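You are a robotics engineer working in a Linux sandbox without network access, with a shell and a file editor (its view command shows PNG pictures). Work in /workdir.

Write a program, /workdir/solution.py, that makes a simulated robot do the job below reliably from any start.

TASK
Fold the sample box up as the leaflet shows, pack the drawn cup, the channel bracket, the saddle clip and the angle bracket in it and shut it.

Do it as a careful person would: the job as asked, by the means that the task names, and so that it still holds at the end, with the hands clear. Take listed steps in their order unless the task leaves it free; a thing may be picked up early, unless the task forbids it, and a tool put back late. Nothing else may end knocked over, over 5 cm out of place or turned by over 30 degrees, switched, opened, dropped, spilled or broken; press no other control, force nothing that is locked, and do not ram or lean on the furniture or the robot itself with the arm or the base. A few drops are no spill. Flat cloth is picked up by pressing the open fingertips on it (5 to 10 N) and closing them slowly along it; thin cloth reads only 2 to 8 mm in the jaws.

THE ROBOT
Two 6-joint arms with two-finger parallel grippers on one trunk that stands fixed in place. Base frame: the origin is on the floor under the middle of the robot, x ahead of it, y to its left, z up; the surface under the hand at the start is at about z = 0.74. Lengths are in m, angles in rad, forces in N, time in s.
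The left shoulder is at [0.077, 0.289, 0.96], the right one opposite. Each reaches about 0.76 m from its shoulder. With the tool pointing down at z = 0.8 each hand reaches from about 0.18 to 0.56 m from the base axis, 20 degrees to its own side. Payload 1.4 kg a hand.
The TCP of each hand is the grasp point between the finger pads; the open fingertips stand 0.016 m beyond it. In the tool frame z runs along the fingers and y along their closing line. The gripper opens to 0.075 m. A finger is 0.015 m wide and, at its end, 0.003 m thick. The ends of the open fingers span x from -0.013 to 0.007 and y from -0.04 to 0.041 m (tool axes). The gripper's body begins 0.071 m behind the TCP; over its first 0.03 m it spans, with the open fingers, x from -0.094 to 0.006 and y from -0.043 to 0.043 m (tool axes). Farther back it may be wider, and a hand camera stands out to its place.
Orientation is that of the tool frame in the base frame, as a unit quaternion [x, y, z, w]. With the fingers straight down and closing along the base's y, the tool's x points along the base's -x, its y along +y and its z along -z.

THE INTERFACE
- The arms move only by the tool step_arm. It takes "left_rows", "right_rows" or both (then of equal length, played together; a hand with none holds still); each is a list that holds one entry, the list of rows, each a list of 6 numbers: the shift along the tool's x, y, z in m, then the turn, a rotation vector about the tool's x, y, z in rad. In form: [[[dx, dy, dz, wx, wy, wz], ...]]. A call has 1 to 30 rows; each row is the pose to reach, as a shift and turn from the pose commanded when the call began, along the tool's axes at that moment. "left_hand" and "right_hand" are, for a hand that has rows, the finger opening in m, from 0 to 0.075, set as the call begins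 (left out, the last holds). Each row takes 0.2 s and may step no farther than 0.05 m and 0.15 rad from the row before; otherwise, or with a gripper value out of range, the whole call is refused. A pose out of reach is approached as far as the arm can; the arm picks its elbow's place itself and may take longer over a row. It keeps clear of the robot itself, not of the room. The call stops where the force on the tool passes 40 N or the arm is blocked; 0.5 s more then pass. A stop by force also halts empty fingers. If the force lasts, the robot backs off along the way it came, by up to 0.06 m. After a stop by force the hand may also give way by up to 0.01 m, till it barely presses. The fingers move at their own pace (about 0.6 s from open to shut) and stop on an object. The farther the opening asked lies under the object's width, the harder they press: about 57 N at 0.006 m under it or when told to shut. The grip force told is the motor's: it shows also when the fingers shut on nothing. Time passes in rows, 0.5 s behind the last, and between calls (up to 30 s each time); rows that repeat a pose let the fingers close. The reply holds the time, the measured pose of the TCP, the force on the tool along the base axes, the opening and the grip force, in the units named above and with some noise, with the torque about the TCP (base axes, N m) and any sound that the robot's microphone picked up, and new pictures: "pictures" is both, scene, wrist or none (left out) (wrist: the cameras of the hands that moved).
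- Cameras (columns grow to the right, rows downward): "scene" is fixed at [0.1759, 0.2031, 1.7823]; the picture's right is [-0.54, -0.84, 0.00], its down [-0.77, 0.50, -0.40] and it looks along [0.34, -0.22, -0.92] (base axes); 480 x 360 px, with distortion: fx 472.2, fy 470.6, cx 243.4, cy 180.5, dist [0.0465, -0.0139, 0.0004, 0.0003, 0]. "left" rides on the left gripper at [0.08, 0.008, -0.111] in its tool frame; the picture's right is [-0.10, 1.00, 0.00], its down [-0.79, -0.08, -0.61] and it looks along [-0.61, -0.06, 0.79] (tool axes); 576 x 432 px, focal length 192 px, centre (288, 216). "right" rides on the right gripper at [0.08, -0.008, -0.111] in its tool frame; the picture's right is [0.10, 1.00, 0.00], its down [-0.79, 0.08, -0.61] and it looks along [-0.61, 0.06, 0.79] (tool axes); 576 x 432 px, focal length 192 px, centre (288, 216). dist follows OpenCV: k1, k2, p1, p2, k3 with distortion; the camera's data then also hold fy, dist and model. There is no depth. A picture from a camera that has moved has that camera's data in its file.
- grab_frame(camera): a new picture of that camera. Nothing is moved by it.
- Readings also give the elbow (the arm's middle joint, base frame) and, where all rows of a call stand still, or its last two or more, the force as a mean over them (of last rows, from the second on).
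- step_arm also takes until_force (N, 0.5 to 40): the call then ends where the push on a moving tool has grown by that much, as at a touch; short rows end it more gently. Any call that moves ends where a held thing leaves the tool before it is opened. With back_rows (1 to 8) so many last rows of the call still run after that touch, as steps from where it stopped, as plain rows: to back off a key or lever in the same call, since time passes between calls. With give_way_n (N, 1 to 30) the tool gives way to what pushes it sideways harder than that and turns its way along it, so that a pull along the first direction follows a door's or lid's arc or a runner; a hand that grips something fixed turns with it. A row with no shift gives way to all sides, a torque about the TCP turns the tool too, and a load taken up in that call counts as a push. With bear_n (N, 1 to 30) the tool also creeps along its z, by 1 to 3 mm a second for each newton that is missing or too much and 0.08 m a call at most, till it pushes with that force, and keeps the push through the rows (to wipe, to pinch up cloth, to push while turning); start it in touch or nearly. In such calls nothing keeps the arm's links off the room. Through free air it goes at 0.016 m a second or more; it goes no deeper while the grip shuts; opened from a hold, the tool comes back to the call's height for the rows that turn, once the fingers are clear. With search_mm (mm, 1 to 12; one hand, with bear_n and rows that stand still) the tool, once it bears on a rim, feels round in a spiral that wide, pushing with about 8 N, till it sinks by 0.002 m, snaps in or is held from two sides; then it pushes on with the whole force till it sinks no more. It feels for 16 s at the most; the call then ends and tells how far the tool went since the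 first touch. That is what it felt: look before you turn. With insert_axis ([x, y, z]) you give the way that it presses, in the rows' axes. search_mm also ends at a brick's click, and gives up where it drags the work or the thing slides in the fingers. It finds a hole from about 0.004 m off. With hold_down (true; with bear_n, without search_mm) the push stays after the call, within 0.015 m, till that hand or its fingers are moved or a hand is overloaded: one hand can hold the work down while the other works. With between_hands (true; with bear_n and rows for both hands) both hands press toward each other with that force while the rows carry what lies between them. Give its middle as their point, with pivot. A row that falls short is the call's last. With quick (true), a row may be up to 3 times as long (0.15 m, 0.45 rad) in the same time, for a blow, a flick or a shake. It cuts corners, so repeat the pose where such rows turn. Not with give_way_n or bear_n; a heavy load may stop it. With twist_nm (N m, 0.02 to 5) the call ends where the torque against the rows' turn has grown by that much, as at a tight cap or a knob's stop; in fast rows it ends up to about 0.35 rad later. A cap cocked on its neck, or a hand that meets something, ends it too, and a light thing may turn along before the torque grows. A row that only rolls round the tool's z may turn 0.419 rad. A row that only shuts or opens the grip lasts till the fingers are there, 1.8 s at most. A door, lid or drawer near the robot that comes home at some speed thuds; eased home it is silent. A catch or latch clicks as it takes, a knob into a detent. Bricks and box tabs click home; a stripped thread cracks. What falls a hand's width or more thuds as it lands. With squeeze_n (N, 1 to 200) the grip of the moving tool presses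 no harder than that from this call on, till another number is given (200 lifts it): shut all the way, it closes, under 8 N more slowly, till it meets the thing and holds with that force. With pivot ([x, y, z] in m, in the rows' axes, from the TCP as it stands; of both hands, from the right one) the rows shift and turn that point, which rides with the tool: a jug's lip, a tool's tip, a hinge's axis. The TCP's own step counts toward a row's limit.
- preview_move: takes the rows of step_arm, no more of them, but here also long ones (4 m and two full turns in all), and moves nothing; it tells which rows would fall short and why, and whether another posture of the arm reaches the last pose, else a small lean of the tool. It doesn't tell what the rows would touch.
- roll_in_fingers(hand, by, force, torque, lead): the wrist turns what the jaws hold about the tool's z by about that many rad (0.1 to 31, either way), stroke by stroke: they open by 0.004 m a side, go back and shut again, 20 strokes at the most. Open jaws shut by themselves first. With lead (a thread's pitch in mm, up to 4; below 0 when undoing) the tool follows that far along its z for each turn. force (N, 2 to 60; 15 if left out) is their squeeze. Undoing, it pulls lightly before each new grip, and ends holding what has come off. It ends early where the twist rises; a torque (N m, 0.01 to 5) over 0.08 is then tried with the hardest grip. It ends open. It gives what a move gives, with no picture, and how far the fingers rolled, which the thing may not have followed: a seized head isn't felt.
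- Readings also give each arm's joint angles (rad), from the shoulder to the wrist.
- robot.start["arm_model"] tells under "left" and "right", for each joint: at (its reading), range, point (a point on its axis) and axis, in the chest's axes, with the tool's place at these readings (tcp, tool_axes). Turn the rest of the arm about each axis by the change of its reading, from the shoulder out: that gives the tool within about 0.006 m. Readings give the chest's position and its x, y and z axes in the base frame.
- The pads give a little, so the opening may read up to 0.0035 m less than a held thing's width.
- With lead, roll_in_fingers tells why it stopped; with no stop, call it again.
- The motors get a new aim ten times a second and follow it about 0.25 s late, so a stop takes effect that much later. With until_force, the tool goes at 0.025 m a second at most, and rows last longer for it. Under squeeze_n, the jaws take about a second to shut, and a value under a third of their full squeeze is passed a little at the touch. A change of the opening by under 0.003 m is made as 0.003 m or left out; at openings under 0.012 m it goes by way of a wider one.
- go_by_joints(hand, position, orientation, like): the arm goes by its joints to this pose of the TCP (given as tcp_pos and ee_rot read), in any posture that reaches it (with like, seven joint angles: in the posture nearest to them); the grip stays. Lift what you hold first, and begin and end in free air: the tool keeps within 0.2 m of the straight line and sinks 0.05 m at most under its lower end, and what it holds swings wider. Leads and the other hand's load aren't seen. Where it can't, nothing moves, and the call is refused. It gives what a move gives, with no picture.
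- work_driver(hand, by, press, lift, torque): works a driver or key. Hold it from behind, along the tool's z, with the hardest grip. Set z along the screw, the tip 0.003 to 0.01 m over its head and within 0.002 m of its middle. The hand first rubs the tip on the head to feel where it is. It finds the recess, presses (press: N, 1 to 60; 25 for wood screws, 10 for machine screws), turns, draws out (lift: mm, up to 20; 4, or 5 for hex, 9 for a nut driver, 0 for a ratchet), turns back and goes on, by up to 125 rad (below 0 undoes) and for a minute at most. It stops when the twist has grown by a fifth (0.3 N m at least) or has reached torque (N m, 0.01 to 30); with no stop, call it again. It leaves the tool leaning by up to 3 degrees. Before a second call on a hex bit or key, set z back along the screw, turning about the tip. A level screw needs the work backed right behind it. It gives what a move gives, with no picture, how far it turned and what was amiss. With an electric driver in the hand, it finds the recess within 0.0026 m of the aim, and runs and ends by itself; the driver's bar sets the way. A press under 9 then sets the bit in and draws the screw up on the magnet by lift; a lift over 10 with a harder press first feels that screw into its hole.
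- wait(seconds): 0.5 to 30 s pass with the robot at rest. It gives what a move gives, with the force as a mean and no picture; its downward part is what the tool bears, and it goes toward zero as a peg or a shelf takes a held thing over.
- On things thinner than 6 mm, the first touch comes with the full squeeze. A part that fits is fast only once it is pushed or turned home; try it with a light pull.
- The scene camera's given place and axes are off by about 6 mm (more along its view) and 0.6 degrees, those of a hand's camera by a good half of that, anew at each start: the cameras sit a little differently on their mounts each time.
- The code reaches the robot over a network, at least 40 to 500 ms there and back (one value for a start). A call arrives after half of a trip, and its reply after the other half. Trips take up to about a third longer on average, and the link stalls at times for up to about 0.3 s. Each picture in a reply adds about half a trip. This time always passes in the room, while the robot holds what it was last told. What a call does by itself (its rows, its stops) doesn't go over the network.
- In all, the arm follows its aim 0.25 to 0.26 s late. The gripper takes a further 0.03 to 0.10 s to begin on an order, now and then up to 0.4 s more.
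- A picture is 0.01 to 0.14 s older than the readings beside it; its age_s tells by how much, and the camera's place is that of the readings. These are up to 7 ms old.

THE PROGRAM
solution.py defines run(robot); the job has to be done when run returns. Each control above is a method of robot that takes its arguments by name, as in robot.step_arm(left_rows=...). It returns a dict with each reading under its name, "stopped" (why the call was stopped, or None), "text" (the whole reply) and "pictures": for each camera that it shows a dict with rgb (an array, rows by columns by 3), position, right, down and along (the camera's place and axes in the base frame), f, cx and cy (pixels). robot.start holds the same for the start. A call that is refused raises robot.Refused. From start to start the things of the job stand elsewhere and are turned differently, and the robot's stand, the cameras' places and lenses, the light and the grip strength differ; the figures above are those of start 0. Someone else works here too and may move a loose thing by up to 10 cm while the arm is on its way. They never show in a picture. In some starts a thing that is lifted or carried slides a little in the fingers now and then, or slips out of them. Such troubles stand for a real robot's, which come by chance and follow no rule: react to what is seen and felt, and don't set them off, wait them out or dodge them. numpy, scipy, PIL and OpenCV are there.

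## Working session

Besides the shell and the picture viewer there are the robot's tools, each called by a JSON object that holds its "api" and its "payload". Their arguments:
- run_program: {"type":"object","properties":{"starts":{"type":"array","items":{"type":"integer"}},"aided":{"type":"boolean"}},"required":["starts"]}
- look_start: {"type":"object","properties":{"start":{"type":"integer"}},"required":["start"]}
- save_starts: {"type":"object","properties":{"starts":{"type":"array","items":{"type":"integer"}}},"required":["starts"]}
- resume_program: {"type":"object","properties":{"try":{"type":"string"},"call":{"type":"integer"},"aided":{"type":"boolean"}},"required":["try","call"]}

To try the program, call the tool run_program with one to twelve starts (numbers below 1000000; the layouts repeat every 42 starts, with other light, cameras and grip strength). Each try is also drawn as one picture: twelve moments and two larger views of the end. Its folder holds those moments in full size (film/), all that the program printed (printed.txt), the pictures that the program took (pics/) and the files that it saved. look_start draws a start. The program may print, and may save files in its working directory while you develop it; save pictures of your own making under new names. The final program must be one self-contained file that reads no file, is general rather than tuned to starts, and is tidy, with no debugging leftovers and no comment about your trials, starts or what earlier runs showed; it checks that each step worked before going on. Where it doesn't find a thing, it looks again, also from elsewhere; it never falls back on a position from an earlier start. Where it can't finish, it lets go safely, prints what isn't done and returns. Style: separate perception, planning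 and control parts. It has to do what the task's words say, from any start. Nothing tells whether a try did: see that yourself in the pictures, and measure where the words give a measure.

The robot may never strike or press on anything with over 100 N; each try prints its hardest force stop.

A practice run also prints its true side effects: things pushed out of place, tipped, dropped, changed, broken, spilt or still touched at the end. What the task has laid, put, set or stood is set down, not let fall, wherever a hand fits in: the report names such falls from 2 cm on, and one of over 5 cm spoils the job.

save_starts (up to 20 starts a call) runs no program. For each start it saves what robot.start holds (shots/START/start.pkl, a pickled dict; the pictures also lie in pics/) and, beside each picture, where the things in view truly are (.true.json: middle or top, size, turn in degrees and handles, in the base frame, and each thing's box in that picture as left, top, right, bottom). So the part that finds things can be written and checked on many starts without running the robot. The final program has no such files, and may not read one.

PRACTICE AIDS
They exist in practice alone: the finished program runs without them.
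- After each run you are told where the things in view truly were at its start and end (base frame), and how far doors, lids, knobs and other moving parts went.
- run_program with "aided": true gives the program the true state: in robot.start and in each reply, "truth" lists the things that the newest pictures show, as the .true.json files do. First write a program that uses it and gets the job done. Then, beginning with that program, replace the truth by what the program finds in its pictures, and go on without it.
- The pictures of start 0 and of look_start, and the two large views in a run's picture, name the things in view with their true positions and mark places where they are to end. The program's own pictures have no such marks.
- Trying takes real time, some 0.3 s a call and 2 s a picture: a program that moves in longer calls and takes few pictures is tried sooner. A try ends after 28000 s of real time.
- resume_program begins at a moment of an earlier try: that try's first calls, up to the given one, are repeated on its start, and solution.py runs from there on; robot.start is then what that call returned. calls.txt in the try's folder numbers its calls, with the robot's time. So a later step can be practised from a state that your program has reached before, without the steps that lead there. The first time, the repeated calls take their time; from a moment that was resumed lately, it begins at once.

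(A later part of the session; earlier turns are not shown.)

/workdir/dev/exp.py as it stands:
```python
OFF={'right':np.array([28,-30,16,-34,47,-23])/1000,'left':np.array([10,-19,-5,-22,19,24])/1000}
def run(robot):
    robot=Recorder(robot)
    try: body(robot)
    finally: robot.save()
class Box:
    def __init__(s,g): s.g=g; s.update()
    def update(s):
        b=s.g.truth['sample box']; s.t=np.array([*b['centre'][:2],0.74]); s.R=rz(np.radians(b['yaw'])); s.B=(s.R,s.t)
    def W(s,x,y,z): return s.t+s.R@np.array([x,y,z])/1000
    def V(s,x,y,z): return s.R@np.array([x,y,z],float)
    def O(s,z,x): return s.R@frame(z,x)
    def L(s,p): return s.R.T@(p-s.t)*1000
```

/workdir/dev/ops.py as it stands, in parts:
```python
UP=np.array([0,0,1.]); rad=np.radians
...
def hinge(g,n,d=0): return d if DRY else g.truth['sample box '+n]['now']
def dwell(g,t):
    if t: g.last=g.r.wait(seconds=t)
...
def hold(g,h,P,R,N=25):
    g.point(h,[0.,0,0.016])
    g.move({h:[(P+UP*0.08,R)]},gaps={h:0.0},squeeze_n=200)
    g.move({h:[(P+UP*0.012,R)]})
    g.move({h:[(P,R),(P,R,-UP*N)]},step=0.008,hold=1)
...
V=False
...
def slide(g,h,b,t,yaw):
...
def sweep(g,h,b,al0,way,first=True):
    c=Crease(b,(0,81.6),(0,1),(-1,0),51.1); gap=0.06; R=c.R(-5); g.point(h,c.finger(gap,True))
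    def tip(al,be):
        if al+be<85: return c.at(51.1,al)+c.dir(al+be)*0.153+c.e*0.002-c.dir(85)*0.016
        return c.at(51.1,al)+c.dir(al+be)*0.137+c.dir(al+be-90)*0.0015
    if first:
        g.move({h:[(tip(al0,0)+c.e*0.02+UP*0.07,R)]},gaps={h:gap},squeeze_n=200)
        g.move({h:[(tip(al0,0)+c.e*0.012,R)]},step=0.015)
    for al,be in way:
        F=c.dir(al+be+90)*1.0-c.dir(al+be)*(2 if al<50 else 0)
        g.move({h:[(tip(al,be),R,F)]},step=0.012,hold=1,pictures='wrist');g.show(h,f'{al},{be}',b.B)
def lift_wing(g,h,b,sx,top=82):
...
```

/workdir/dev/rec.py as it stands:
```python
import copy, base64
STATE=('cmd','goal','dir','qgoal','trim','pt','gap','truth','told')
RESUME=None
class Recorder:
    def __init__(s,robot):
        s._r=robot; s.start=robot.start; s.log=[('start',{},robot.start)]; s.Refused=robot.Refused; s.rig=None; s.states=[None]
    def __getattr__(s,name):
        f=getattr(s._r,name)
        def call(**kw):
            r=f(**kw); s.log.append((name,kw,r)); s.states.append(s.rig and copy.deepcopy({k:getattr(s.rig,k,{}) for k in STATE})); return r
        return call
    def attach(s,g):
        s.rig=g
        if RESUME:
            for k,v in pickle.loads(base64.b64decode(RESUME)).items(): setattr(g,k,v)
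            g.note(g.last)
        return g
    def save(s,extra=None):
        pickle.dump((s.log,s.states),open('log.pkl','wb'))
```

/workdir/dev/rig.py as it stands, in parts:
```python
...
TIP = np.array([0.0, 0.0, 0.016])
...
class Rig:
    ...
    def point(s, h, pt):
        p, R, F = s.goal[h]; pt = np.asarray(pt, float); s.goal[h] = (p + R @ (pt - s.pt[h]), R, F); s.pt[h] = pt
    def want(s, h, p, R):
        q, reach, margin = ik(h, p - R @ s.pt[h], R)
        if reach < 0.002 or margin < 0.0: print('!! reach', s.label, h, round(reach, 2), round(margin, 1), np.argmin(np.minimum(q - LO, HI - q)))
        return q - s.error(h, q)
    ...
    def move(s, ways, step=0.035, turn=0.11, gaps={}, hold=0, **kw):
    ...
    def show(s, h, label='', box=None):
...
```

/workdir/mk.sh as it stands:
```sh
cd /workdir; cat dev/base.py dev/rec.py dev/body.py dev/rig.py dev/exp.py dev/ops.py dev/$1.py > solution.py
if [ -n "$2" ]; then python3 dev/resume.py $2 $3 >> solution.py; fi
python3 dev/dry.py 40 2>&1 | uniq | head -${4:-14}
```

```bash
cd /workdir; cat dev/e11.py dev/at.sh dev/resume.py dev/model.py; tail -12 runs/034_start40/calls.txt | cut -c1-150; tail -8 runs/034_start40/printed.txt
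```

```text
def body(robot):
    global V,G
    g=G=robot.attach(Rig(robot,OFF)); b=Box(g); W,O=b.W,b.O; h='left'
    R=O([0.1,0.9,-1],[-1,0,0]); P=W(0,-77,54)
    hold(g,'right',P,R,18); g.move({'right':[(P,R,b.V(0,4,-18))]})
    lift_wing(g,h,b,-1);g.move({h:[(W(-40,290,190),O([0,0,-1],[-1,0.3,0]))]},pictures='wrist');g.show(h,'look',b.B);al=max(25,hinge(g,'back wall',35)+0.75*hinge(g,'lid'))
    sweep(g,h,b,al-6,[(al,0),(50,0),(65,0),(80,0),(90,0),(90,15),(90,30),(90,43)])
    g.move({'right':[(P,R),(P+b.V(0,-0.06,0.04),R),(P+b.V(0,-0.12,0.08),R)]})
    for be in (55,64,70,76,82,90): b.update();sweep(g,h,b,0,[(90,be)],False)
    P,R,_=g.goal[h]
    g.move({h:[(P,R,-UP*4)]},hold=3);dwell(g,10)
    g.move({h:[g.goal[h]]},pictures='wrist');g.show(h,'pressed',b.B)
    g.move({h:[(P,R),(P+UP*0.03,R),(P+UP*0.06+b.V(0,0.08,0),R),(P+UP*0.08+b.V(0,0.2,0),R)]},step=0.01,pictures='wrist');g.show(h,'free',b.B);dwell(g,10)
    g.move({h:[g.goal[h]]},pictures='both');g.show(h,'free',b.B)
# at.sh RUN TIME: index in the log and call number
python3 - $1 $2 <<'P'
import pickle,glob,sys
d=glob.glob(f'/workdir/runs/{sys.argv[1]}*')[0]; log,st=pickle.load(open(d+'/log.pkl','rb')); n=len(open(d+'/calls.txt').read().strip().split('\n'))-len(log)+1
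print([(i,i+n,r['clock']) for i,(_,k,r) in enumerate(log) if abs(r['clock']-float(sys.argv[2]))<1.5])
P
"""resume.py RUN INDEX: prints the RESUME line for that call of the run's own log, and stores the reply for the dry run."""
import sys,glob,base64
exec(open('/workdir/dev/base.py').read())
log,states=pickle.load(open(glob.glob(f'/workdir/runs/{sys.argv[1]}*')[0]+'/log.pkl','rb')); n=int(sys.argv[2])
if states: st=states[n]
else:
    r=log[0][2]; cmd={h:(np.array(r[h+'_tcp_pos']),Rot.from_quat(r[h+'_ee_rot']).as_matrix()) for h in SIDE}; truth={}
    for nm,k,r in log[:n+1]:
        truth.update({t['name']:t for t in r.get('truth') or []})
        for h in SIDE:
            if h+'_rows' in k: d=np.array(k[h+'_rows'][0][-1]); p,R=cmd[h]; cmd[h]=(p+R@d[:3],R@rv(d[3:]))
    st=dict(cmd=cmd,truth=truth)
pickle.dump((log[n][2],st),open('/workdir/tmp/resume.pkl','wb'))
print('RESUME=%r'%base64.b64encode(pickle.dumps(st,2)).decode())
TABLE = 0.74
HALF = 0.0015
def _mm(*pts): return np.array(pts, float) / 1000
def _panels():
    """name: (parent, pivot, axis, outline), all in the flat blank."""
    def wide(*half): return _mm(*half, *[(-x, y) for x, y in half[::-1]])
    P = {'base': (None, None, None, wide((86.6, -81.6), (86.6, 81.6))),
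         'front': ('base', (0, -81.6), (-1, 0), wide((86.6, -132.6), (86.6, -81.6))),
         'rim': ('front', (0, -132.6), (-1, 0), wide((83.4, -139.4), (83.4, -132.6))),
         'inner': ('rim', (0, -139.4), (-1, 0), wide((80.3, -186.0), (83.3, -139.4))),
         'back': ('base', (0, 81.6), (1, 0), wide((86.6, 81.6), (86.6, 132.7))),
         'lid': ('back', (0, 132.7), (1, 0), wide((82.1, 132.7), (82.1, 285.7))),
         'flap': ('lid', (0, 285.7), (1, 0), wide((77, 285.7), (65, 328.5)))}
    for tag, s in (('L', -1), ('R', 1)):
        def half(*pts): return _mm(*[(s * x, y) for x, y in pts][::s])
        P['side' + tag] = ('base', (s * 86.6, 0), (0, -s), half((86.6, -78.2), (137.6, -78.2), (137.6, 78.2), (86.6, 78.2)))
        P['fear' + tag] = ('side' + tag, (0, -78.2), (-1, 0), half((89.6, -136.5), (125.5, -136.5), (135.5, -117), (135.5, -78.2), (89.6, -78.2)))
        P['bear' + tag] = ('side' + tag, (0, 78.2), (1, 0), half((89.6, 78.2), (135.5, 78.2), (135.5, 116), (125.5, 135.5), (89.6, 135.5)))
        P['wing' + tag] = ('lid', (s * 82.1, 0), (0, -s), half((82.1, 139.5), (90, 140.5), (100, 147), (110, 159), (125, 186), (125, 263), (82.1, 279.5)))
    return P
PANELS = _panels()
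HINGES = [n for n in PANELS if n != 'base']
def panel_frames(angles):
    """Rotation and shift that take each panel from the flat blank to the folded box."""
    F = {'base': (np.eye(3), np.zeros(3))}
    for n in HINGES:
        parent, pivot, axis, _ = PANELS[n]
        R0, t0 = F[parent]
        a = angles.get(n, 0.0)
        r = rx(a * axis[0]) if axis[0] else ry(a * axis[1])
        c = np.array([*pivot, 0]) / 1000
        F[n] = (R0 @ r, t0 + R0 @ (c - r @ c))
    return F
def _samples(step=0.004):
    pts, nrm, own = [], [], []
    for i, (n, (_, _, _, poly)) in enumerate(PANELS.items()):
        for a, b in zip(poly, np.roll(poly, -1, 0)):
            L = np.linalg.norm(b - a); k = max(1, int(L / step)); d = (b - a) / L
            for t in (np.arange(k) + 0.5) / k:
                p = a + (b - a) * t
                if n == 'inner' and p[1] < -0.185 and 0.031 < abs(p[0]) < 0.064: p = p - [0, 0.0033]
                pts.append([*p, 0]); nrm.append([d[1], -d[0], 0]); own.append(i)
    return np.array(pts), np.array(nrm), np.array(own)
EDGE_P, EDGE_N, EDGE_OWN = _samples()
def first_hit(F, eye, rays):
    """Depth (in ray lengths) and index of the nearest panel along each ray."""
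    depth = np.full(len(rays), np.inf); which = np.full(len(rays), -1)
    for i, (n, (_, _, _, poly)) in enumerate(PANELS.items()):
        R, t = F[n]; e = R.T @ (eye - t); r = rays @ R
        d = np.roll(poly, -1, 0) - poly; out = np.c_[d[:, 1], -d[:, 0], 0 * d[:, 0]]
        N = np.vstack([out, [[0, 0, 1], [0, 0, -1]]]); off = np.r_[(out[:, :2] * poly).sum(1), HALF, HALF]
        den = r @ N.T; s = (off - N @ e) / np.where(abs(den) < 1e-12, 1e-12, den)
        near = np.where(den < 0, s, -np.inf).max(1); far = np.where(den >= 0, s, np.inf).min(1)
        hit = (near < far) & (near > 0) & (near < depth)
        depth[hit] = near[hit]; which[hit] = i
    return depth, which
def outline_points(angles, eye):
    """Outline points of the panels that an eye (box frame) sees: flat place, owner, outward way, and whether card lies behind."""
    F = panel_frames(angles)
    Rs = np.array([F[n][0] for n in PANELS])[EDGE_OWN]; ts = np.array([F[n][1] for n in PANELS])[EDGE_OWN]
    view = np.einsum('nji,nj->ni', Rs, eye - ts) - EDGE_P
    rim_seen = (view * EDGE_N).sum(1) > 0
    flat = EDGE_P.copy(); flat[:, 2] = HALF * np.sign(view[:, 2]) * np.where(rim_seen, -1, 1)
    P = np.einsum('nij,nj->ni', Rs, flat) + ts
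    along = np.cross([0, 0, 1], EDGE_N); out = np.cross(along, view); out /= np.linalg.norm(out, axis=1)[:, None]
    out *= np.sign(((flat - (EDGE_P - 0.01 * EDGE_N)) * out).sum(1))[:, None]
    out = np.einsum('nij,nj->ni', Rs, out); along = np.einsum('nij,nj->ni', Rs, along)
    dist = np.linalg.norm(view, axis=1)
    d_in, w_in = first_hit(F, eye, P - 0.0006 * out - eye)
    d_out, w_out = first_hit(F, eye, P + 0.0015 * out - eye)
    d_far, w_far = first_hit(F, eye, P + 0.005 * out - eye)
    seen = (w_in == EDGE_OWN) & ((d_out - 1) * dist > 0.008)
    free = (w_out < 0) & (w_far < 0)
    keep = seen & (free | ((w_out >= 0) & (w_far >= 0)))
    return dict(flat=flat[keep], own=EDGE_OWN[keep], P=P[keep], out=out[keep], along=along[keep], free=free[keep], rim=rim_seen[keep])
385 739.6 s step_arm
386 741.1 s step_arm
387 742.4 s step_arm
388 743.6 s step_arm
389 744.9 s step_arm
390 746.2 s step_arm
391 747.6 s step_arm
392 758.2 s wait
393 759.0 s step_arm
394 765.1 s step_arm
395 775.8 s wait
396 776.6 s step_arm
!! reach  left -0.0 0.1 3
!! reach  left -0.0 0.1 3
!! reach  left -0.0 0.1 3
!! reach  left -0.01 0.1 3
!! reach  left -0.01 0.0 3
!! reach  left -0.0 0.0 3
free l t765 tip 0,143,133 err 0,-2,-1 gap 59.8 0 bw=77 l=57 (0.388, 0.103, 0.741, 1.0, 0)
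free l t777 tip 0,144,133 err 0,-1,-1 gap 59.8 1 bw=72 
```

```bash
cd /workdir; sh dev/at.sh 034 759; cat > dev/e12.py <<'E'
def body(robot):
    global V,G
    g=G=robot.attach(Rig(robot,OFF)); b=Box(g); h='left'
    P,R,F=g.goal[h]
    for n in (2,6,20):
        for i in range(n): dwell(g,30)
        for z in (0.0,0.01,0.03,0.06,0.09):
            g.move({h:[(P+UP*z+b.V(0,z*z*4,0),R)]},step=0.01,hold=3,pictures='wrist' if z>0.02 else None)
            if z>0.02: g.show(h,f'{n} z{z}',b.B)
        g.move({h:[(P+UP*0.06+b.V(0,0.014,0),R),(P+UP*0.03+b.V(0,0.004,0),R),(P,R),(P,R,F)]},step=0.01,hold=3,pictures='wrist');g.show(h,'again',b.B)
E
sh mk.sh e12 034 33 4
```

```text
[(32, 392, 758.2), (33, 393, 759.0)]
!! reach  left -0.0 0.1 3
!! reach  left -0.0 0.0 3
2 z0.03 !! reach  left -0.0 0.0 3
!! reach  left -0.0 0.0 3
```

{"api": "resume_program", "payload": {"try": "runs/034_start40", "call": 393, "aided": true}}

```text
start 40: the program ran to its end; ended at 1656 s after 46 calls; force stops 0; side effects: sample box lid is still touched; picture: runs/035_start40/film.png
truly, at the start (base frame, m): sample box middle [0.407, -0.031, 0.741], turned -6.0 degrees; drawn cup middle [0.383, -0.358, 0.749], turned 87.0 degrees; sample box inside top [0.407, -0.029, 0.743], turned -6.0 degrees; channel bracket middle [0.32, -0.323, 0.749], turned 113.0 degrees; saddle clip middle [0.374, 0.359, 0.749], turned -81.0 degrees; angle bracket middle [0.492, 0.403, 0.749], turned 139.0 degrees; sample box left front ear middle [0.284, -0.126, 0.741], turned to -0.0 degrees (shut 90.0, open 0.0); sample box front wall middle [0.395, -0.137, 0.741], turned to -0.0 degrees (shut 90.0, open 0.0); sample box left side middle [0.295, -0.019, 0.741], turned to 0.0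 degrees (shut 90.0, open 0.0); sample box wall top middle [0.392, -0.166, 0.741], turned to -0.0 degrees (shut 90.0, open 0.0); sample box inner wall middle [0.389, -0.194, 0.741], turned to -0.0 degrees (shut 90.0, open 0.0); sample box left back ear middle [0.307, 0.087, 0.741], turned to 0.0 degrees (shut 90.0, open 0.0); sample box left lid wing middle [0.328, 0.191, 0.741], turned to 0.0 degrees (shut 90.0, open 0.0); sample box right front ear middle [0.507, -0.149, 0.741], turned to -0.0 degrees (shut 90.0, open 0.0); sample box back wall middle [0.418, 0.076, 0.741], turned to -0.0 degrees (shut 90.0, open 0.0); sample box right side middle [0.518, -0.042, 0.741], turned to 0.0 degrees (shut 90.0, open 0.0)
truly, at the end (base frame, m): sample box middle [0.396, -0.016, 0.741], turned 3.0 degrees; drawn cup middle [0.383, -0.358, 0.749], turned 87.0 degrees; sample box inside top [0.396, -0.014, 0.743], turned 3.0 degrees; channel bracket middle [0.32, -0.323, 0.749], turned 113.0 degrees; saddle clip middle [0.374, 0.359, 0.749], turned -81.0 degrees; angle bracket middle [0.492, 0.403, 0.749], turned 139.0 degrees; sample box wall top middle [0.4, -0.094, 0.793], turned to 89.6 degrees (shut 90.0, open 0.0); sample box inner wall middle [0.4, -0.09, 0.767], turned to 89.6 degrees (shut 90.0, open 0.0); sample box front wall middle [0.4, -0.097, 0.767], turned to 89.4 degrees (shut 90.0, open 0.0); sample box lid flap middle [0.399, -0.08, 0.767], turned to 100.5 degrees (shut 90.0, open 0.0); sample box left front ear middle [0.343, -0.097, 0.767], turned to 89.6 degrees (shut 90.0, open 0.0); sample box lid middle [0.395, -0.009, 0.79], turned to 94.1 degrees (shut 90.0, open 0.0); sample box left lid wing middle [0.314, -0.016, 0.77], turned to 90.0 degrees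 (shut 90.0, open 0.0); sample box left side middle [0.309, -0.02, 0.767], turned to 89.8 degrees (shut 90.0, open 0.0); sample box right side middle [0.482, -0.011, 0.767], turned to 89.7 degrees (shut 90.0, open 0.0); sample box back wall middle [0.391, 0.067, 0.767], turned to 87.8 degrees (shut 90.0, open 0.0)
truly, parts that move: sample box left front ear turns from 90 (shut) to 0 (open) degrees: -0 at the start, -0 to 90.1 on the way, 89.6 at the end; sample box front wall turns from 90 (shut) to 0 (open) degrees: -0 at the start, -0 to 90.5 on the way, 89.4 at the end; sample box left side turns from 90 (shut) to 0 (open) degrees: 0 at the start, 0 to 90.2 on the way, 89.8 at the end; sample box wall top turns from 90 (shut) to 0 (open) degrees: -0 at the start, -0 to 90.5 on the way, 89.6 at the end; sample box inner wall turns from 90 (shut) to 0 (open) degrees: -0 at the start, -0 to 89.6 on the way, 89.6 at the end; sample box left back ear turns from 90 (shut) to 0 (open) degrees: 0 at the start, 0 to 89.3 on the way, 89.3 at the end; sample box left lid wing turns from 90 (shut) to 0 (open) degrees: 0 at the start, 0 to 99.5 on the way, 90 at the end; sample box right front ear turns from 90 (shut) to 0 (open) degrees: -0 at the start, -0 to 90.1 on the way, 89.6 at the end
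! reach  left -0.01 -0.0 3
!! reach  left -0.01 -0.0 3
!! reach  left -0.01 -0.0 3
6 z0.06 l t1024 tip -3,-35,112 err -3,6,-2 gap 59.8 0 bw=84 l=69 
!! reach  left -0.0 -0.0 3
!! reach  left -0.0 -0.1 3
!! reach  left -0.0 -0.1 3
!! reach  left -0.0 -0.1 3
!! reach  left -0.0 -0.1 3
!! reach  left -0.0 -0.1 3
!! reach  left -0.0 -0.1 3
6 z0.09 l t1026 tip -3,-18,142 err -3,5,-2 gap 59.8 0 bw=81 l=59 
!! reach  left -0.0 -0.1 3
!! reach  left -0.0 -0.1 3
!! reach  left -0.0 -0.0 3
!! reach  left -0.01 -0.0 3
!! reach  left -0.01 -0.0 3
!! reach  left -0.0 0.0 3
!! reach  left -0.0 0.0 3
!! reach  left -0.0 0.0 3
!! reach  left -0.0 0.0 3
!! reach  left -0.0 0.1 3
!! reach  left -0.0 0.1 3
!! reach  left -0.0 0.1 3
!! reach  left -0.0 0.1 3
!! reach  left -0.0 0.1 3
!! reach  left -0.0 0.1 3
!! reach  left -0.0 0.1 3
!! reach  left -0.0 0.1 3
again l t1031 tip 2,-55,45 err 2,1,-9 gap 59.8 0 bw=88 l=95 lf=103 (0.397, -0.016, 0.741, 3.0, 0)
!! reach  left -0.0 0.1 3
!! reach  left -0.0 0.1 3
!! reach  left -0.0 0.1 3
!! reach  left -0.0 0.1 3
!! reach  left -0.0 0.1 3
!! reach  left -0.0 0.1 3
!! reach  left -0.0 0.1 3
!! reach  left -0.0 0.1 3
!! reach  left -0.0 0.1 3
!! reach  left -0.0 0.1 3
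!! reach  left -0.0 0.1 3
!! reach  left -0.0 0.0 3
!! reach  left -0.0 0.0 3
!! reach  left -0.0 0.0 3
!! reach  left -0.0 0.0 3
!! reach  left -0.0 0.0 3
20 z0.03 l t1648 tip -3,-46,85 err -3,6,1 gap 59.8 0 bw=86 l=79 lf=100 wt=90 (0.396, -0.016, 0.741, 3.0, 0)
!! reach  left -0.0 0.0 3
!! reach  left -0.0 0.0 3
!! reach  left -0.01 -0.0 3
!! reach  left -0.01 -0.0 3
!! reach  left -0.01 -0.0 3
!! reach  left -0.01 -0.0 3
!! reach  left -0.01 -0.0 3
20 z0.06 l t1650 tip -4,-35,110 err -4,6,-4 gap 59.8 0 bw=84 l=69 
!! reach  left -0.0 -0.0 3
!! reach  left -0.0 -0.1 3
!! reach  left -0.0 -0.1 3
!! reach  left -0.0 -0.1 3
!! reach  left -0.0 -0.1 3
!! reach  left -0.0 -0.1 3
!! reach  left -0.0 -0.1 3
20 z0.09 l t1652 tip -3,-18,141 err -3,5,-3 gap 59.8 0 bw=82 l=60 
!! reach  left -0.0 -0.1 3
!! reach  left -0.0 -0.1 3
!! reach  left -0.0 -0.0 3
!! reach  left -0.01 -0.0 3
!! reach  left -0.01 -0.0 3
!! reach  left -0.0 0.0 3
!! reach  left -0.0 0.0 3
!! reach  left -0.0 0.0 3
!! reach  left -0.0 0.0 3
!! reach  left -0.0 0.1 3
!! reach  left -0.0 0.1 3
!! reach  left -0.0 0.1 3
!! reach  left -0.0 0.1 3
!! reach  left -0.0 0.1 3
!! reach  left -0.0 0.1 3
!! reach  left -0.0 0.1 3
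!! reach  left -0.0 0.1 3
again l t1656 tip 3,-54,47 err 3,1,-7 gap 59.8 0 bw=88 l=94
```

```bash
cd /workdir; cat dev/e7.py dev/e8.py dev/e9.py dev/e10.py; cat dev/dry.py dev/clear.py dev/sheet.py
```

```text
def body(robot):
    global V,G
    g=G=Rig(robot,OFF); b=Box(g); W,O=b.W,b.O; h='right'
    g.quiet=1;drag(g,b,np.array([0.385,-0.05,0.74]),0)
    if HOLD: hold(g,'left',W(*HOLD[0],3),O(*HOLD[1:]),30)
    for sx,n in ((1,'right side'),(-1,'left side')):
        g.label='side%d'%sx
        c=Crease(b,(sx*86.6,-55),(sx,0),(0,-1),51,lean=10)
        g.point(h,TIP); g.move({h:[(c.at(20,0,75),c.R(0))]})
        stroke(g,h,c,15,wait=2);stroke(g,h,c,24,wait=2)
        push_over(g,h,c,max(10,hinge(g,n,15)),top=164)
    for sx,n in ((-1,'left side'),(1,'right side')):
        g.label='ear%d'%sx
        ear(g,h,b,sx,-1,hinge(g,n,85),sx,phi0=12 if sx<0 else 0,now=hinge(g,n.replace('side','front ear')))
    g.label='front'
    c=Crease(b,(-12,-139.4),(0,-1),(-1,0),46.6)
    g.point(h,TIP); g.move({h:[(c.at(10,0,75),c.R(0))]})
    V=False;stroke(g,h,c,24,inner=-20,wait=2,squeeze=11);stroke(g,h,c,30,inner=-20,wait=2,squeeze=11)
    g.move({h:[(c.at(-20,0,50),c.R(0))]})
    c=Crease(b,(-5,-81.6),(0,-1),(-1,0),51); now=lambda a,b:(hinge(g,'front wall',a),hinge(g,'inner wall',b/2)+hinge(g,'wall top',b/2))
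    lift_front(g,h,c,*now(0,8),[(35,35)])
    g.quiet=0;lift_front(g,h,c,*now(15,12),[(55,25),(88,22)],deep=0.032,rim=19)
    roll_over(g,h,c,*now(55,55))
    if HOLD: unhold(g,'left')
    g.move({h:[g.goal[h]]},pictures='both')
HOLD=((-13,42),[0.27,-0.85,-1],[-1,0.13,0])
def body(robot):
    global V,G
    g=G=robot.attach(Rig(robot,OFF)); b=Box(g); W,O=b.W,b.O
    h='right'; g.point(h,TIP); R=O([0,0,-1],[-1,0,0]); P=W(0,-77.5,54)
    g.move({h:[(P+UP*0.03,R)]},gaps={h:0.0},squeeze_n=200)
    g.move({h:[(P+UP*0.006,R)]},step=0.01);g.settle(h)
    for F in (10,20,30):
        g.move({h:[(P,R,-UP*F)]},hold=5,pictures='wrist');g.show(h,f'rim{F}',b.B)
    unhold(g,'left',0.1)
    unhold(g,h,0.02);g.move({h:[g.goal[h]]},pictures='wrist');g.show(h,'free',b.B);b.update()
    hold(g,h,W(0,-76,54),O([0.1,0.6,-1],[-1,0,0]),20)
    h='left'
    ear(g,h,b,-1,1,90,-1,phi0=18,now=hinge(g,'left back ear'))
    ear(g,h,b,1,1,89,1,now=hinge(g,'right back ear'))
    g.move({h:[(W(40,290,110),O([0,0,-1],[0,1,0]))]})
    unhold(g,'right',0.06)
    R=O([0.27,0.85,-1],[-1,-0.13,0]); g.move({'right':[(W(-13,150,110),R)]})
    hold(g,'right',W(-13,150,3),R)
    for sx,n in ((1,'right lid wing'),(-1,'left lid wing')):
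        c=Crease(b,(sx*82.1,243),(sx,0),(0,1),42.9,lean=10)
        g.point(h,TIP); g.move({h:[(c.at(20,0,75),c.R(0))]})
        stroke(g,h,c,15,inner=-20,wait=2);stroke(g,h,c,24,inner=-20,wait=2)
        push_over(g,h,c,max(10,hinge(g,n,15)),top=168)
    c=Crease(b,(-12,285.7),(0,1),(-1,0),42.8)
    g.point(h,TIP); g.move({h:[(c.at(20,0,75),c.R(0))]})
    unhold(g,'right',0.01); hold(g,'right',W(-13,166,3),R,30)
    stroke(g,h,c,15,inner=-20,wait=2);stroke(g,h,c,24,inner=-20,wait=2)
    push_over(g,h,c,max(10,hinge(g,'lid flap',15)),top=125)
    unhold(g,'right',0.1)
    g.move({h:[g.goal[h]]},pictures='both')
def body(robot):
    global V,G
    g=G=robot.attach(Rig(robot,OFF)); b=Box(g); W,O=b.W,b.O
    h='left';g.point(h,TIP)
    g.move({h:[(W(40,200,110),O([0,0,-1],[0,1,0]))]})
    unhold(g,'right',0.04)
    slide(g,'right',b,(0.395,-0.15),0)
    R=O([0.27,0.85,-1],[-1,-0.13,0]); g.move({'right':[(W(-13,150,110),R)]})
    hold(g,'right',W(-13,150,3),R)
    for sx,n in ((1,'right lid wing'),(-1,'left lid wing')):
        c=Crease(b,(sx*82.1,243),(sx,0),(0,1),42.9,lean=10)
        g.point(h,TIP); g.move({h:[(c.at(20,0,75),c.R(0))]})
        stroke(g,h,c,15,inner=-20,wait=2);stroke(g,h,c,19,inner=-20,wait=2)
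        V=True;push_over(g,h,c,max(10,hinge(g,n,15)),top=165);V=False
    c=Crease(b,(-12,285.7),(0,1),(-1,0),42.8)
    g.point(h,TIP); g.move({h:[(c.at(20,0,75),c.R(0))]})
    unhold(g,'right',0.01); hold(g,'right',W(-13,166,3),R,25)
    stroke(g,h,c,15,inner=-20,wait=2);stroke(g,h,c,19,inner=-20,wait=2)
    push_over(g,h,c,max(10,hinge(g,'lid flap',15)),top=125)
    unhold(g,'right',0.1)
    g.move({h:[g.goal[h]]},pictures='both')
def body(robot):
    global V,G
    g=G=robot.attach(Rig(robot,OFF)); b=Box(g); W,O=b.W,b.O
    h='left';R=O([0.27,0.85,-1],[-1,-0.13,0])
    c=Crease(b,(-12,285.7),(0,1),(-1,0),42.8)
    hold(g,'right',W(-13,152,3),R,25)
    push_over(g,h,c,hinge(g,'lid flap',69),top=172,wait=12)
    unhold(g,'right',0.1)
    g.point(h,TIP);g.move({h:[(W(0,380,110),O([0,0,-1],[-1,0,0]))]});slide(g,'right',b,(0.385,0.0),0)
    R=O([0.1,0.9,-1],[-1,0,0]); P=W(0,-77,54)
    hold(g,'right',P,R,18); g.move({'right':[(P,R,b.V(0,4,-18))]})
    lift_lid(g,h,b,hinge(g,'lid flap',100))
    al=hinge(g,'back wall',22)+0.75*hinge(g,'lid')
    sweep(g,h,b,al,[(int(al),0),(35,0),(50,0),(65,0),(80,0),(90,0),(90,15),(90,30),(90,40)])
    g.move({'right':[(P,R),(P+b.V(0,-0.06,0.04),R),(P+b.V(0,-0.12,0.08),R)]})
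    sweep(g,h,b,al,[(90,50),(90,58),(90,66),(90,73),(90,80),(90,90)],False)
    P,R,_=g.goal[h]
    g.move({h:[(P,R,-UP*10)]},hold=3);dwell(g,10)
    g.move({h:[g.goal[h]]},pictures='wrist');g.show(h,'pressed',b.B)
    g.move({h:[(P,R),(P+UP*0.06,R),(P+UP*0.1+b.V(0,0.08,0),R)]},step=0.01,pictures='wrist');g.show(h,'free',b.B);dwell(g,10)
    g.move({h:[g.goal[h]]},pictures='both');g.show(h,'free',b.B)
"""Kinematic stand-in for the robot: checks reach and clearance of a script."""
import sys
exec(open('solution.py').read()); exec(open('dev/truth.py').read())
class Fake:
    class Refused(Exception): pass
    def __init__(s,n):
        s.start=start(n); s.start['truth']=list(truth(n).values()); s.start=dict(pickle.load(open('/workdir/tmp/resume.pkl','rb'))[0]) if RESUME else s.start; s.r=dict(s.start); s.r['text']='clock: 1'; s.r['truth']=[]
        if RESUME:
            for h,(p,R) in pickle.load(open('/workdir/tmp/resume.pkl','rb'))[1]['cmd'].items(): s.r[h+'_tcp_pos']=p; s.r[h+'_ee_rot']=Rot.from_matrix(R).as_quat()
    def step_arm(s,**k):
        r=dict(s.r)
        for h in SIDE:
            if h+'_rows' in k:
                p=np.array(r[h+'_tcp_pos']);R=Rot.from_quat(r[h+'_ee_rot']).as_matrix();rows=np.array(k[h+'_rows'][0]);d=rows[-1]
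                prev=np.vstack([np.zeros(6),rows[:-1]])
                assert np.linalg.norm(rows[:,:3]-prev[:,:3],axis=1).max()<=0.05
                p=p+R@d[:3];R=R@rv(d[3:]);r[h+'_tcp_pos']=p;r[h+'_ee_rot']=Rot.from_matrix(R).as_quat();r[h+'_joint angles']=np.insert(ik(h,p,R)[0],2,0)
                if h+'_hand' in k: r[h+'_finger_gap']=k[h+'_hand']
        s.r=r;return r
    def wait(s,**k): return s.r
    def grab_frame(s,**k): return s.r
import os; os.chdir('tmp'); F=Fake(int(sys.argv[1])); os.chdir('..'); 
DRY=True
Rig.show=lambda s,h,label='',box=None: print(label,end=' ')
os.chdir('tmp'); run(F)
def panel_gap(B,angles,Rb,tb,skip=()):
    """Least distance from spheres to the panels."""
    F=panel_frames({k:np.radians(v) for k,v in angles.items()}); best=(9,None)
    X=(B[:,:3]-tb-[0,0,0.0015])@Rb
    for n,(_,_,_,poly) in PANELS.items():
        if n in skip: continue
        R,t=F[n]; x=(X-t)@R; a=poly; d=np.roll(poly,-1,0)-poly
        w=x[:,None,:2]-a; u=np.clip((w*d).sum(2)/(d*d).sum(1),0,1); e=np.linalg.norm(w-u[...,None]*d,axis=2).min(1)
        inside=((d[:,0]*w[...,1]-d[:,1]*w[...,0])>=0).all(1)
        dist=(np.hypot(np.where(inside,0,e),np.maximum(abs(x[:,2])-HALF,0))-B[:,3]).min()
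        if dist<best[0]: best=(dist,n)
    return best
import sys,pickle,numpy as np,cv2,glob
"""sheet.py run cam [crop x0,y0,x1,y1|-] scale ncol idx..."""
run=glob.glob(f'/workdir/runs/{sys.argv[1]}*')[0]; cam=sys.argv[2]; crop=None if sys.argv[3]=='-' else [int(v) for v in sys.argv[3].split(',')]; sc=float(sys.argv[4]); n=int(sys.argv[5])
log,_=pickle.load(open(run+'/log.pkl','rb'))
P=[(i,c,r['pictures'][c]['rgb']) for i,(nm,k,r) in enumerate(log) for c in cam.split(',') if i and c in (r.get('pictures') or {})]
print([(j,p[0]) for j,p in enumerate(P)] if len(P)<30 else len(P))
idx=[int(a) for a in sys.argv[6:]] or range(len(P)); ims=[]
for j in idx:
    i,c,im=P[j]
    if crop: im=im[crop[1]:crop[3],crop[0]:crop[2]]
    im=(255*(im/255)**0.8).astype('uint8')
    im=cv2.resize(im,None,fx=sc,fy=sc,interpolation=cv2.INTER_CUBIC if sc>1 else cv2.INTER_AREA); cv2.putText(im,f'{j}:{i}{c[0]}',(3,14),0,.5,(255,255,0)); ims.append(im)
h=max(i.shape[0] for i in ims);w=max(i.shape[1] for i in ims)
W=np.zeros((h*((len(ims)+n-1)//n),w*n,3),np.uint8)
for k,i in enumerate(ims): W[h*(k//n):h*(k//n)+i.shape[0],w*(k%n):w*(k%n)+i.shape[1]]=i
cv2.imwrite('/workdir/tmp/a.png',W[...,::-1])
```

```bash
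cd /workdir; sed -i "s/gap=0.06; R=c.R(-5); g.point(h,c.finger(gap,True))/gap=0.07; R=c.R(-5); g.point(h,c.finger(gap,True))/" dev/ops.py
sed -i "s/        if reach < 0.002 or margin < 0.0: print/        if DRY and (reach < 0.002 or margin < 0.0): print/" dev/rig.py
cat >> dev/ops.py <<'E'
def vpose(b,be,G=70):
    A=np.array([83.6,38.6]); d=np.array([-np.sin(rad(be)),np.cos(rad(be))]); o=np.array([81.6,52.6])+1.5*np.array([d[1],-d[0]])-A
    s=-o@d+np.sqrt((o@d)**2-o@o+G*G); u=(o+s*d)/G
    return b.W(0,*A),b.O([0,-u[1],u[0]],[-1,0,0])
def flap_at(b,be,fl,r):
    d=lambda a: np.array([0,-np.sin(rad(a)),np.cos(rad(a))])
    return b.W(*(np.array([0,81.6,52.6])+153*d(be)+r*d(be+fl)+3.5*d(be+fl-90)))
def shut(g,h,f,b,fl):
    P,R=vpose(b,48); g.move({h:[(g.goal[h][0],R)]},pictures='wrist');g.show(h,'tilted',b.B)
    g.move({h:[(P+b.V(0,0.004,0.016),R),(P,R)]},step=0.015,pictures='wrist');g.show(h,'vblock',b.B)
    Pf,Rf,_=g.goal[f]
    g.move({f:[(Pf,Rf),(Pf+b.V(0,-0.03,0.02),Rf),(Pf+b.V(0,-0.05,0.07),Rf)]})
    g.move({h:[vpose(b,a) for a in (54,60,66)]},turn=0.06,hold=1,pictures='wrist');g.show(h,'66',b.B)
    g.move({f:[(flap_at(b,66,fl-25,25),Rf)]},pictures='wrist');g.show(f,'before',b.B)
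    g.move({f:[(flap_at(b,66,a,25),Rf,b.V(0,k,0)) for a,k in ((fl,0),(90,1.5),(108,3))]},step=0.006,hold=1,pictures='wrist');g.show(f,'pushed',b.B)
    for be,a,r in ((71,105,24),(76,103,23),(81,100,20)):
        g.move({f:[(flap_at(b,be,a,r),Rf,b.V(0,3,0))],h:[vpose(b,be+2)]},hold=1,pictures='wrist');g.show(f,f'{be}',b.B)
    Pf=g.goal[f][0]
    g.move({f:[(Pf+b.V(0,-0.02,0.01),Rf),(Pf+b.V(0,-0.04,0.06),Rf)]},step=0.012,pictures='wrist');g.show(f,'out',b.B)
    g.move({h:[vpose(b,a) for a in (88,95,100)]},turn=0.06,hold=2,pictures='wrist');g.show(h,'down',b.B)
    dwell(g,10)
    P,R,_=g.goal[h]
    g.move({h:[vpose(b,88),(P+b.V(0,0.01,0.03),R),(P+b.V(0,0.03,0.1),R)]},step=0.015,pictures='wrist');g.show(h,'free',b.B);dwell(g,30)
    g.move({h:[g.goal[h]],f:[g.goal[f]]},pictures='both');g.show(h,'free',b.B)
E
cat > dev/e13.py <<'E'
def body(robot):
    global V,G
    g=G=robot.attach(Rig(robot,OFF)); b=Box(g); W,O=b.W,b.O; h='left'
    g.point(h,TIP);g.move({h:[(W(0,380,110),O([0,0,-1],[-1,0,0]))]});slide(g,'right',b,(0.385,-0.02),0)
    R=O([0.1,0.9,-1],[-1,0,0]); P=W(0,-77,54)
    hold(g,'right',P,R,18); g.move({'right':[(P,R,b.V(0,4,-18))]})
    lift_wing(g,h,b,-1);g.move({h:[(W(-40,290,190),O([0,0,-1],[-1,0.3,0]))]},pictures='wrist');g.show(h,'look',b.B);al=max(25,hinge(g,'back wall',35)+0.75*hinge(g,'lid'))
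    sweep(g,h,b,al-6,[(al,0),(50,0),(65,0),(80,0),(90,0),(90,15),(90,30),(90,46)])
    shut(g,h,'right',b,69)
E
sh mk.sh e13 031 129 12
```

```text
slid pinch lifted off look 35.0,0 50,0 65,0 80,0 90,0 90,15 !! reach  left 0.0 -0.0 3
!! reach  left 0.0 -0.0 3
90,30 !! reach  left 0.0 -0.1 3
!! reach  left -0.0 -0.1 3
!! reach  left -0.01 -0.1 3
!! near 3 5 0.026 shelf 0.107
90,46 !! near 0 8 0.026 shelf 0.107
tilted vblock 66 before pushed 71 76 81 out down free free 
```

```bash
cd /workdir; sed -i "s/c=Crease(b,(0,81.6),(0,1),(-1,0),51.1); gap=0.07/c=Crease(b,(0,81.6),(0,1),(-1,0),51.1,lean=12); gap=0.07/" dev/ops.py; sed -i 's/R=O(\[0.1,0.9,-1\]/R=O([0.1,1.1,-1]/' dev/e13.py; sh mk.sh e13 031 129 12
```

```text
slid pinch lifted off look 35.0,0 50,0 65,0 80,0 90,0 90,15 90,30 90,46 tilted vblock 66 before pushed 71 76 81 out down free free 
```

{"api": "resume_program", "payload": {"try": "runs/031_start40", "call": 330, "aided": true}}

```text
start 40: the program ran to its end; ended at 761 s after 45 calls; force stops 0; side effects: sample box lid is still touched; picture: runs/036_start40/film.png
truly, at the start (base frame, m): sample box middle [0.407, -0.031, 0.741], turned -6.0 degrees; drawn cup middle [0.383, -0.358, 0.749], turned 87.0 degrees; sample box inside top [0.407, -0.029, 0.743], turned -6.0 degrees; channel bracket middle [0.32, -0.323, 0.749], turned 113.0 degrees; saddle clip middle [0.374, 0.359, 0.749], turned -81.0 degrees; angle bracket middle [0.492, 0.403, 0.749], turned 139.0 degrees; sample box left front ear middle [0.284, -0.126, 0.741], turned to -0.0 degrees (shut 90.0, open 0.0); sample box front wall middle [0.395, -0.137, 0.741], turned to -0.0 degrees (shut 90.0, open 0.0); sample box left side middle [0.295, -0.019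, 0.741], turned to 0.0 degrees (shut 90.0, open 0.0); sample box wall top middle [0.392, -0.166, 0.741], turned to -0.0 degrees (shut 90.0, open 0.0); sample box inner wall middle [0.389, -0.194, 0.741], turned to -0.0 degrees (shut 90.0, open 0.0); sample box left back ear middle [0.307, 0.087, 0.741], turned to 0.0 degrees (shut 90.0, open 0.0); sample box left lid wing middle [0.328, 0.191, 0.741], turned to 0.0 degrees (shut 90.0, open 0.0); sample box right front ear middle [0.507, -0.149, 0.741], turned to -0.0 degrees (shut 90.0, open 0.0); sample box back wall middle [0.418, 0.076, 0.741], turned to -0.0 degrees (shut 90.0, open 0.0); sample box right side middle [0.518, -0.042, 0.741], turned to 0.0 degrees (shut 90.0, open 0.0)
truly, at the end (base frame, m): sample box middle [0.389, -0.026, 0.741], turned -1.0 degrees; drawn cup middle [0.383, -0.358, 0.749], turned 87.0 degrees; sample box inside top [0.389, -0.024, 0.743], turned -1.0 degrees; channel bracket middle [0.32, -0.323, 0.749], turned 113.0 degrees; saddle clip middle [0.374, 0.359, 0.749], turned -81.0 degrees; angle bracket middle [0.492, 0.403, 0.749], turned 139.0 degrees; sample box lid middle [0.39, 0.038, 0.853], turned to 56.6 degrees (shut 90.0, open 0.0); sample box lid flap middle [0.389, -0.022, 0.92], turned to 55.8 degrees (shut 90.0, open 0.0); sample box wall top middle [0.388, -0.105, 0.793], turned to 90.4 degrees (shut 90.0, open 0.0); sample box right lid wing middle [0.468, 0.019, 0.846], turned to 101.7 degrees (shut 90.0, open 0.0); sample box left lid wing middle [0.308, 0.021, 0.846], turned to 90.8 degrees (shut 90.0, open 0.0); sample box front wall middle [0.388, -0.108, 0.767], turned to 89.4 degrees (shut 90.0, open 0.0); sample box inner wall middle [0.388, -0.101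, 0.767], turned to 88.8 degrees (shut 90.0, open 0.0); sample box back wall middle [0.39, 0.067, 0.765], turned to 64.3 degrees (shut 90.0, open 0.0); sample box right back ear middle [0.448, 0.052, 0.767], turned to 87.7 degrees (shut 90.0, open 0.0); sample box left back ear middle [0.332, 0.053, 0.767], turned to 89.5 degrees (shut 90.0, open 0.0)
truly, parts that move: sample box left front ear turns from 90 (shut) to 0 (open) degrees: -0 at the start, -0 to 90 on the way, 89.6 at the end; sample box front wall turns from 90 (shut) to 0 (open) degrees: -0 at the start, -0 to 90.5 on the way, 89.4 at the end; sample box left side turns from 90 (shut) to 0 (open) degrees: 0 at the start, 0 to 90.2 on the way, 90.2 at the end; sample box wall top turns from 90 (shut) to 0 (open) degrees: -0 at the start, -0 to 91.6 on the way, 90.4 at the end; sample box inner wall turns from 90 (shut) to 0 (open) degrees: -0 at the start, -0 to 88.9 on the way, 88.8 at the end; sample box left back ear turns from 90 (shut) to 0 (open) degrees: 0 at the start, 0 to 90.1 on the way, 89.5 at the end; sample box left lid wing turns from 90 (shut) to 0 (open) degrees: 0 at the start, 0 to 99.6 on the way, 90.8 at the end; sample box right front ear turns from 90 (shut) to 0 (open) degrees: -0 at the start, -0 to -0 on the way, -0 at the end
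slid r t646 tip -13,48,116 err -1,-2,0 gap 35.3 0  (0.389, -0.021, 0.742, -1.0, 0)
pinch l t662 tip -79,210,27 err -1,0,-2 gap 2.9 14 llw=90 (0.389, -0.02, 0.741, -1.0, 0)
lifted l t665 tip -83,90,139 err -5,19,7 gap 2.9 15 bw=64 l=5 (0.388, -0.018, 0.749, 0.0, 6)
off l t675 tip -81,138,195 err -3,-1,-1 gap 29.5 0 l=-1 (0.388, -0.016, 0.741, 0.0, 0)
look l t678 tip -41,290,190 err -1,0,-0 gap 29.5 0  
25,0 l t683 tip -3,266,73 err -3,-1,1 gap 69.8 2 bw=27 
50,0 l t685 tip 1,212,143 err 1,-2,1 gap 69.8 0 l=4 (0.388, -0.016, 0.742, 0.0, 0)
65,0 l t687 tip 1,166,171 err 1,-2,0 gap 69.8 0 l=7 
80,0 l t689 tip 1,115,187 err 1,-3,0 gap 69.8 0 l=8 (0.388, -0.016, 0.742, 0.0, 1)
90,0 l t690 tip 2,82,189 err 2,-1,-0 gap 69.8 0  
90,15 l t692 tip 2,48,185 err 2,0,0 gap 69.8 0 l=14 (0.388, -0.016, 0.743, 0.0, 1)
90,30 l t693 tip 1,15,172 err 1,1,-0 gap 69.8 1 l=29 
90,46 l t695 tip -0,-13,148 err -0,3,-1 gap 69.8 0 l=45 (0.388, -0.016, 0.742, 0.0, 0)
tilted l t697 tip -0,-14,147 err -0,2,-2 gap 69.8 0 bw=90 l=46 
vblock l t700 tip -1,81,55 err -1,-3,16 gap 69.5 0 l=37 rbe=90 (0.388, -0.016, 0.741, 0.0, 0)
66 l t705 tip -0,79,53 err -0,-4,15 gap 69.5 0 l=52 (0.389, -0.018, 0.741, 0.0, 0)
before r t706 tip -2,-83,109 err -2,-0,-1 gap 0.0 43  
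pushed r t708 tip -1,-58,94 err -1,6,3 gap 0.0 42  
71 r t710 tip -4,-63,80 err -4,5,1 gap 0.0 42 l=58 lf=65 (0.389, -0.019, 0.741, 0.0, 0)
76 r t711 tip -4,-66,67 err -4,5,0 gap 0.0 43 l=62 
81 r t712 tip -4,-70,55 err -4,3,-1 gap 0.0 42 l=66 lf=63 
out r t714 tip -1,-114,117 err -1,-1,1 gap 0.0 42 lf=62 
down l t716 tip 0,79,52 err 0,-5,13 gap 69.5 0 l=84 lf=49 
free l t730 tip -2,115,136 err -2,1,-2 gap 69.8 0 bw=65 l=57 lf=56 rbe=88 (0.389, -0.026, 0.741, -1.0, 0)
free l t761 tip 1,115,140 err 1,1,1 gap 69.8 0
```

```bash
cd /workdir; sh dev/at.sh 036 695; sed -i "s/g.move({h:\[(P+b.V(0,0.004,0.016),R),(P,R)\]},step=0.015/g.move({h:[(P+b.V(0,0.012,0.022),R),(P+b.V(0,0.014,0),R),(P,R)]},step=0.015/" dev/ops.py
cat > dev/e14.py <<'E'
def body(robot):
    global V,G
    g=G=robot.attach(Rig(robot,OFF)); b=Box(g); W,O=b.W,b.O; h='left'
    shut(g,h,'right',b,69)
E
python3 dev/sheet.py 036 left,right - 0.6 4 12 13 14 15 16 17 18 19
```

```text
[(30, 360, 695.1)]
[(0, 7), (1, 15), (2, 19), (3, 20), (4, 23), (5, 24), (6, 25), (7, 26), (8, 27), (9, 28), (10, 29), (11, 30), (12, 31), (13, 32), (14, 34), (15, 35), (16, 36), (17, 37), (18, 37), (19, 38), (20, 38), (21, 39), (22, 39), (23, 40), (24, 41), (25, 43), (26, 45), (27, 45)]
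```

View /workdir/tmp/a.png

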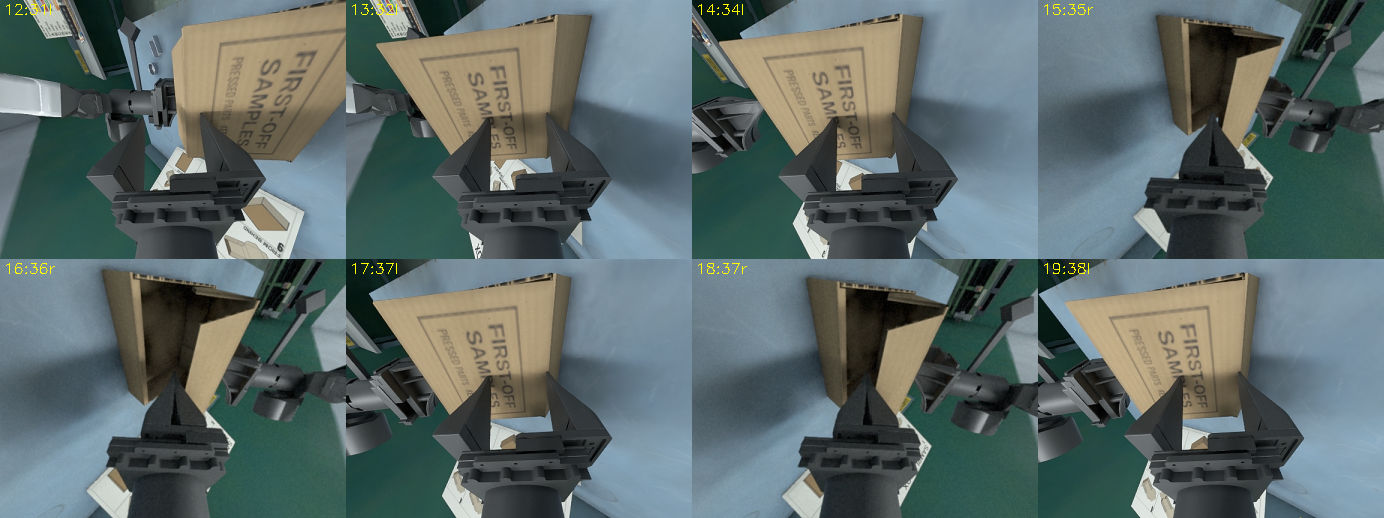

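```bash
cd /workdir; sh mk.sh e14 036 30 12
```

```text
tilted vblock 66 before pushed 71 76 81 out down free free 
```

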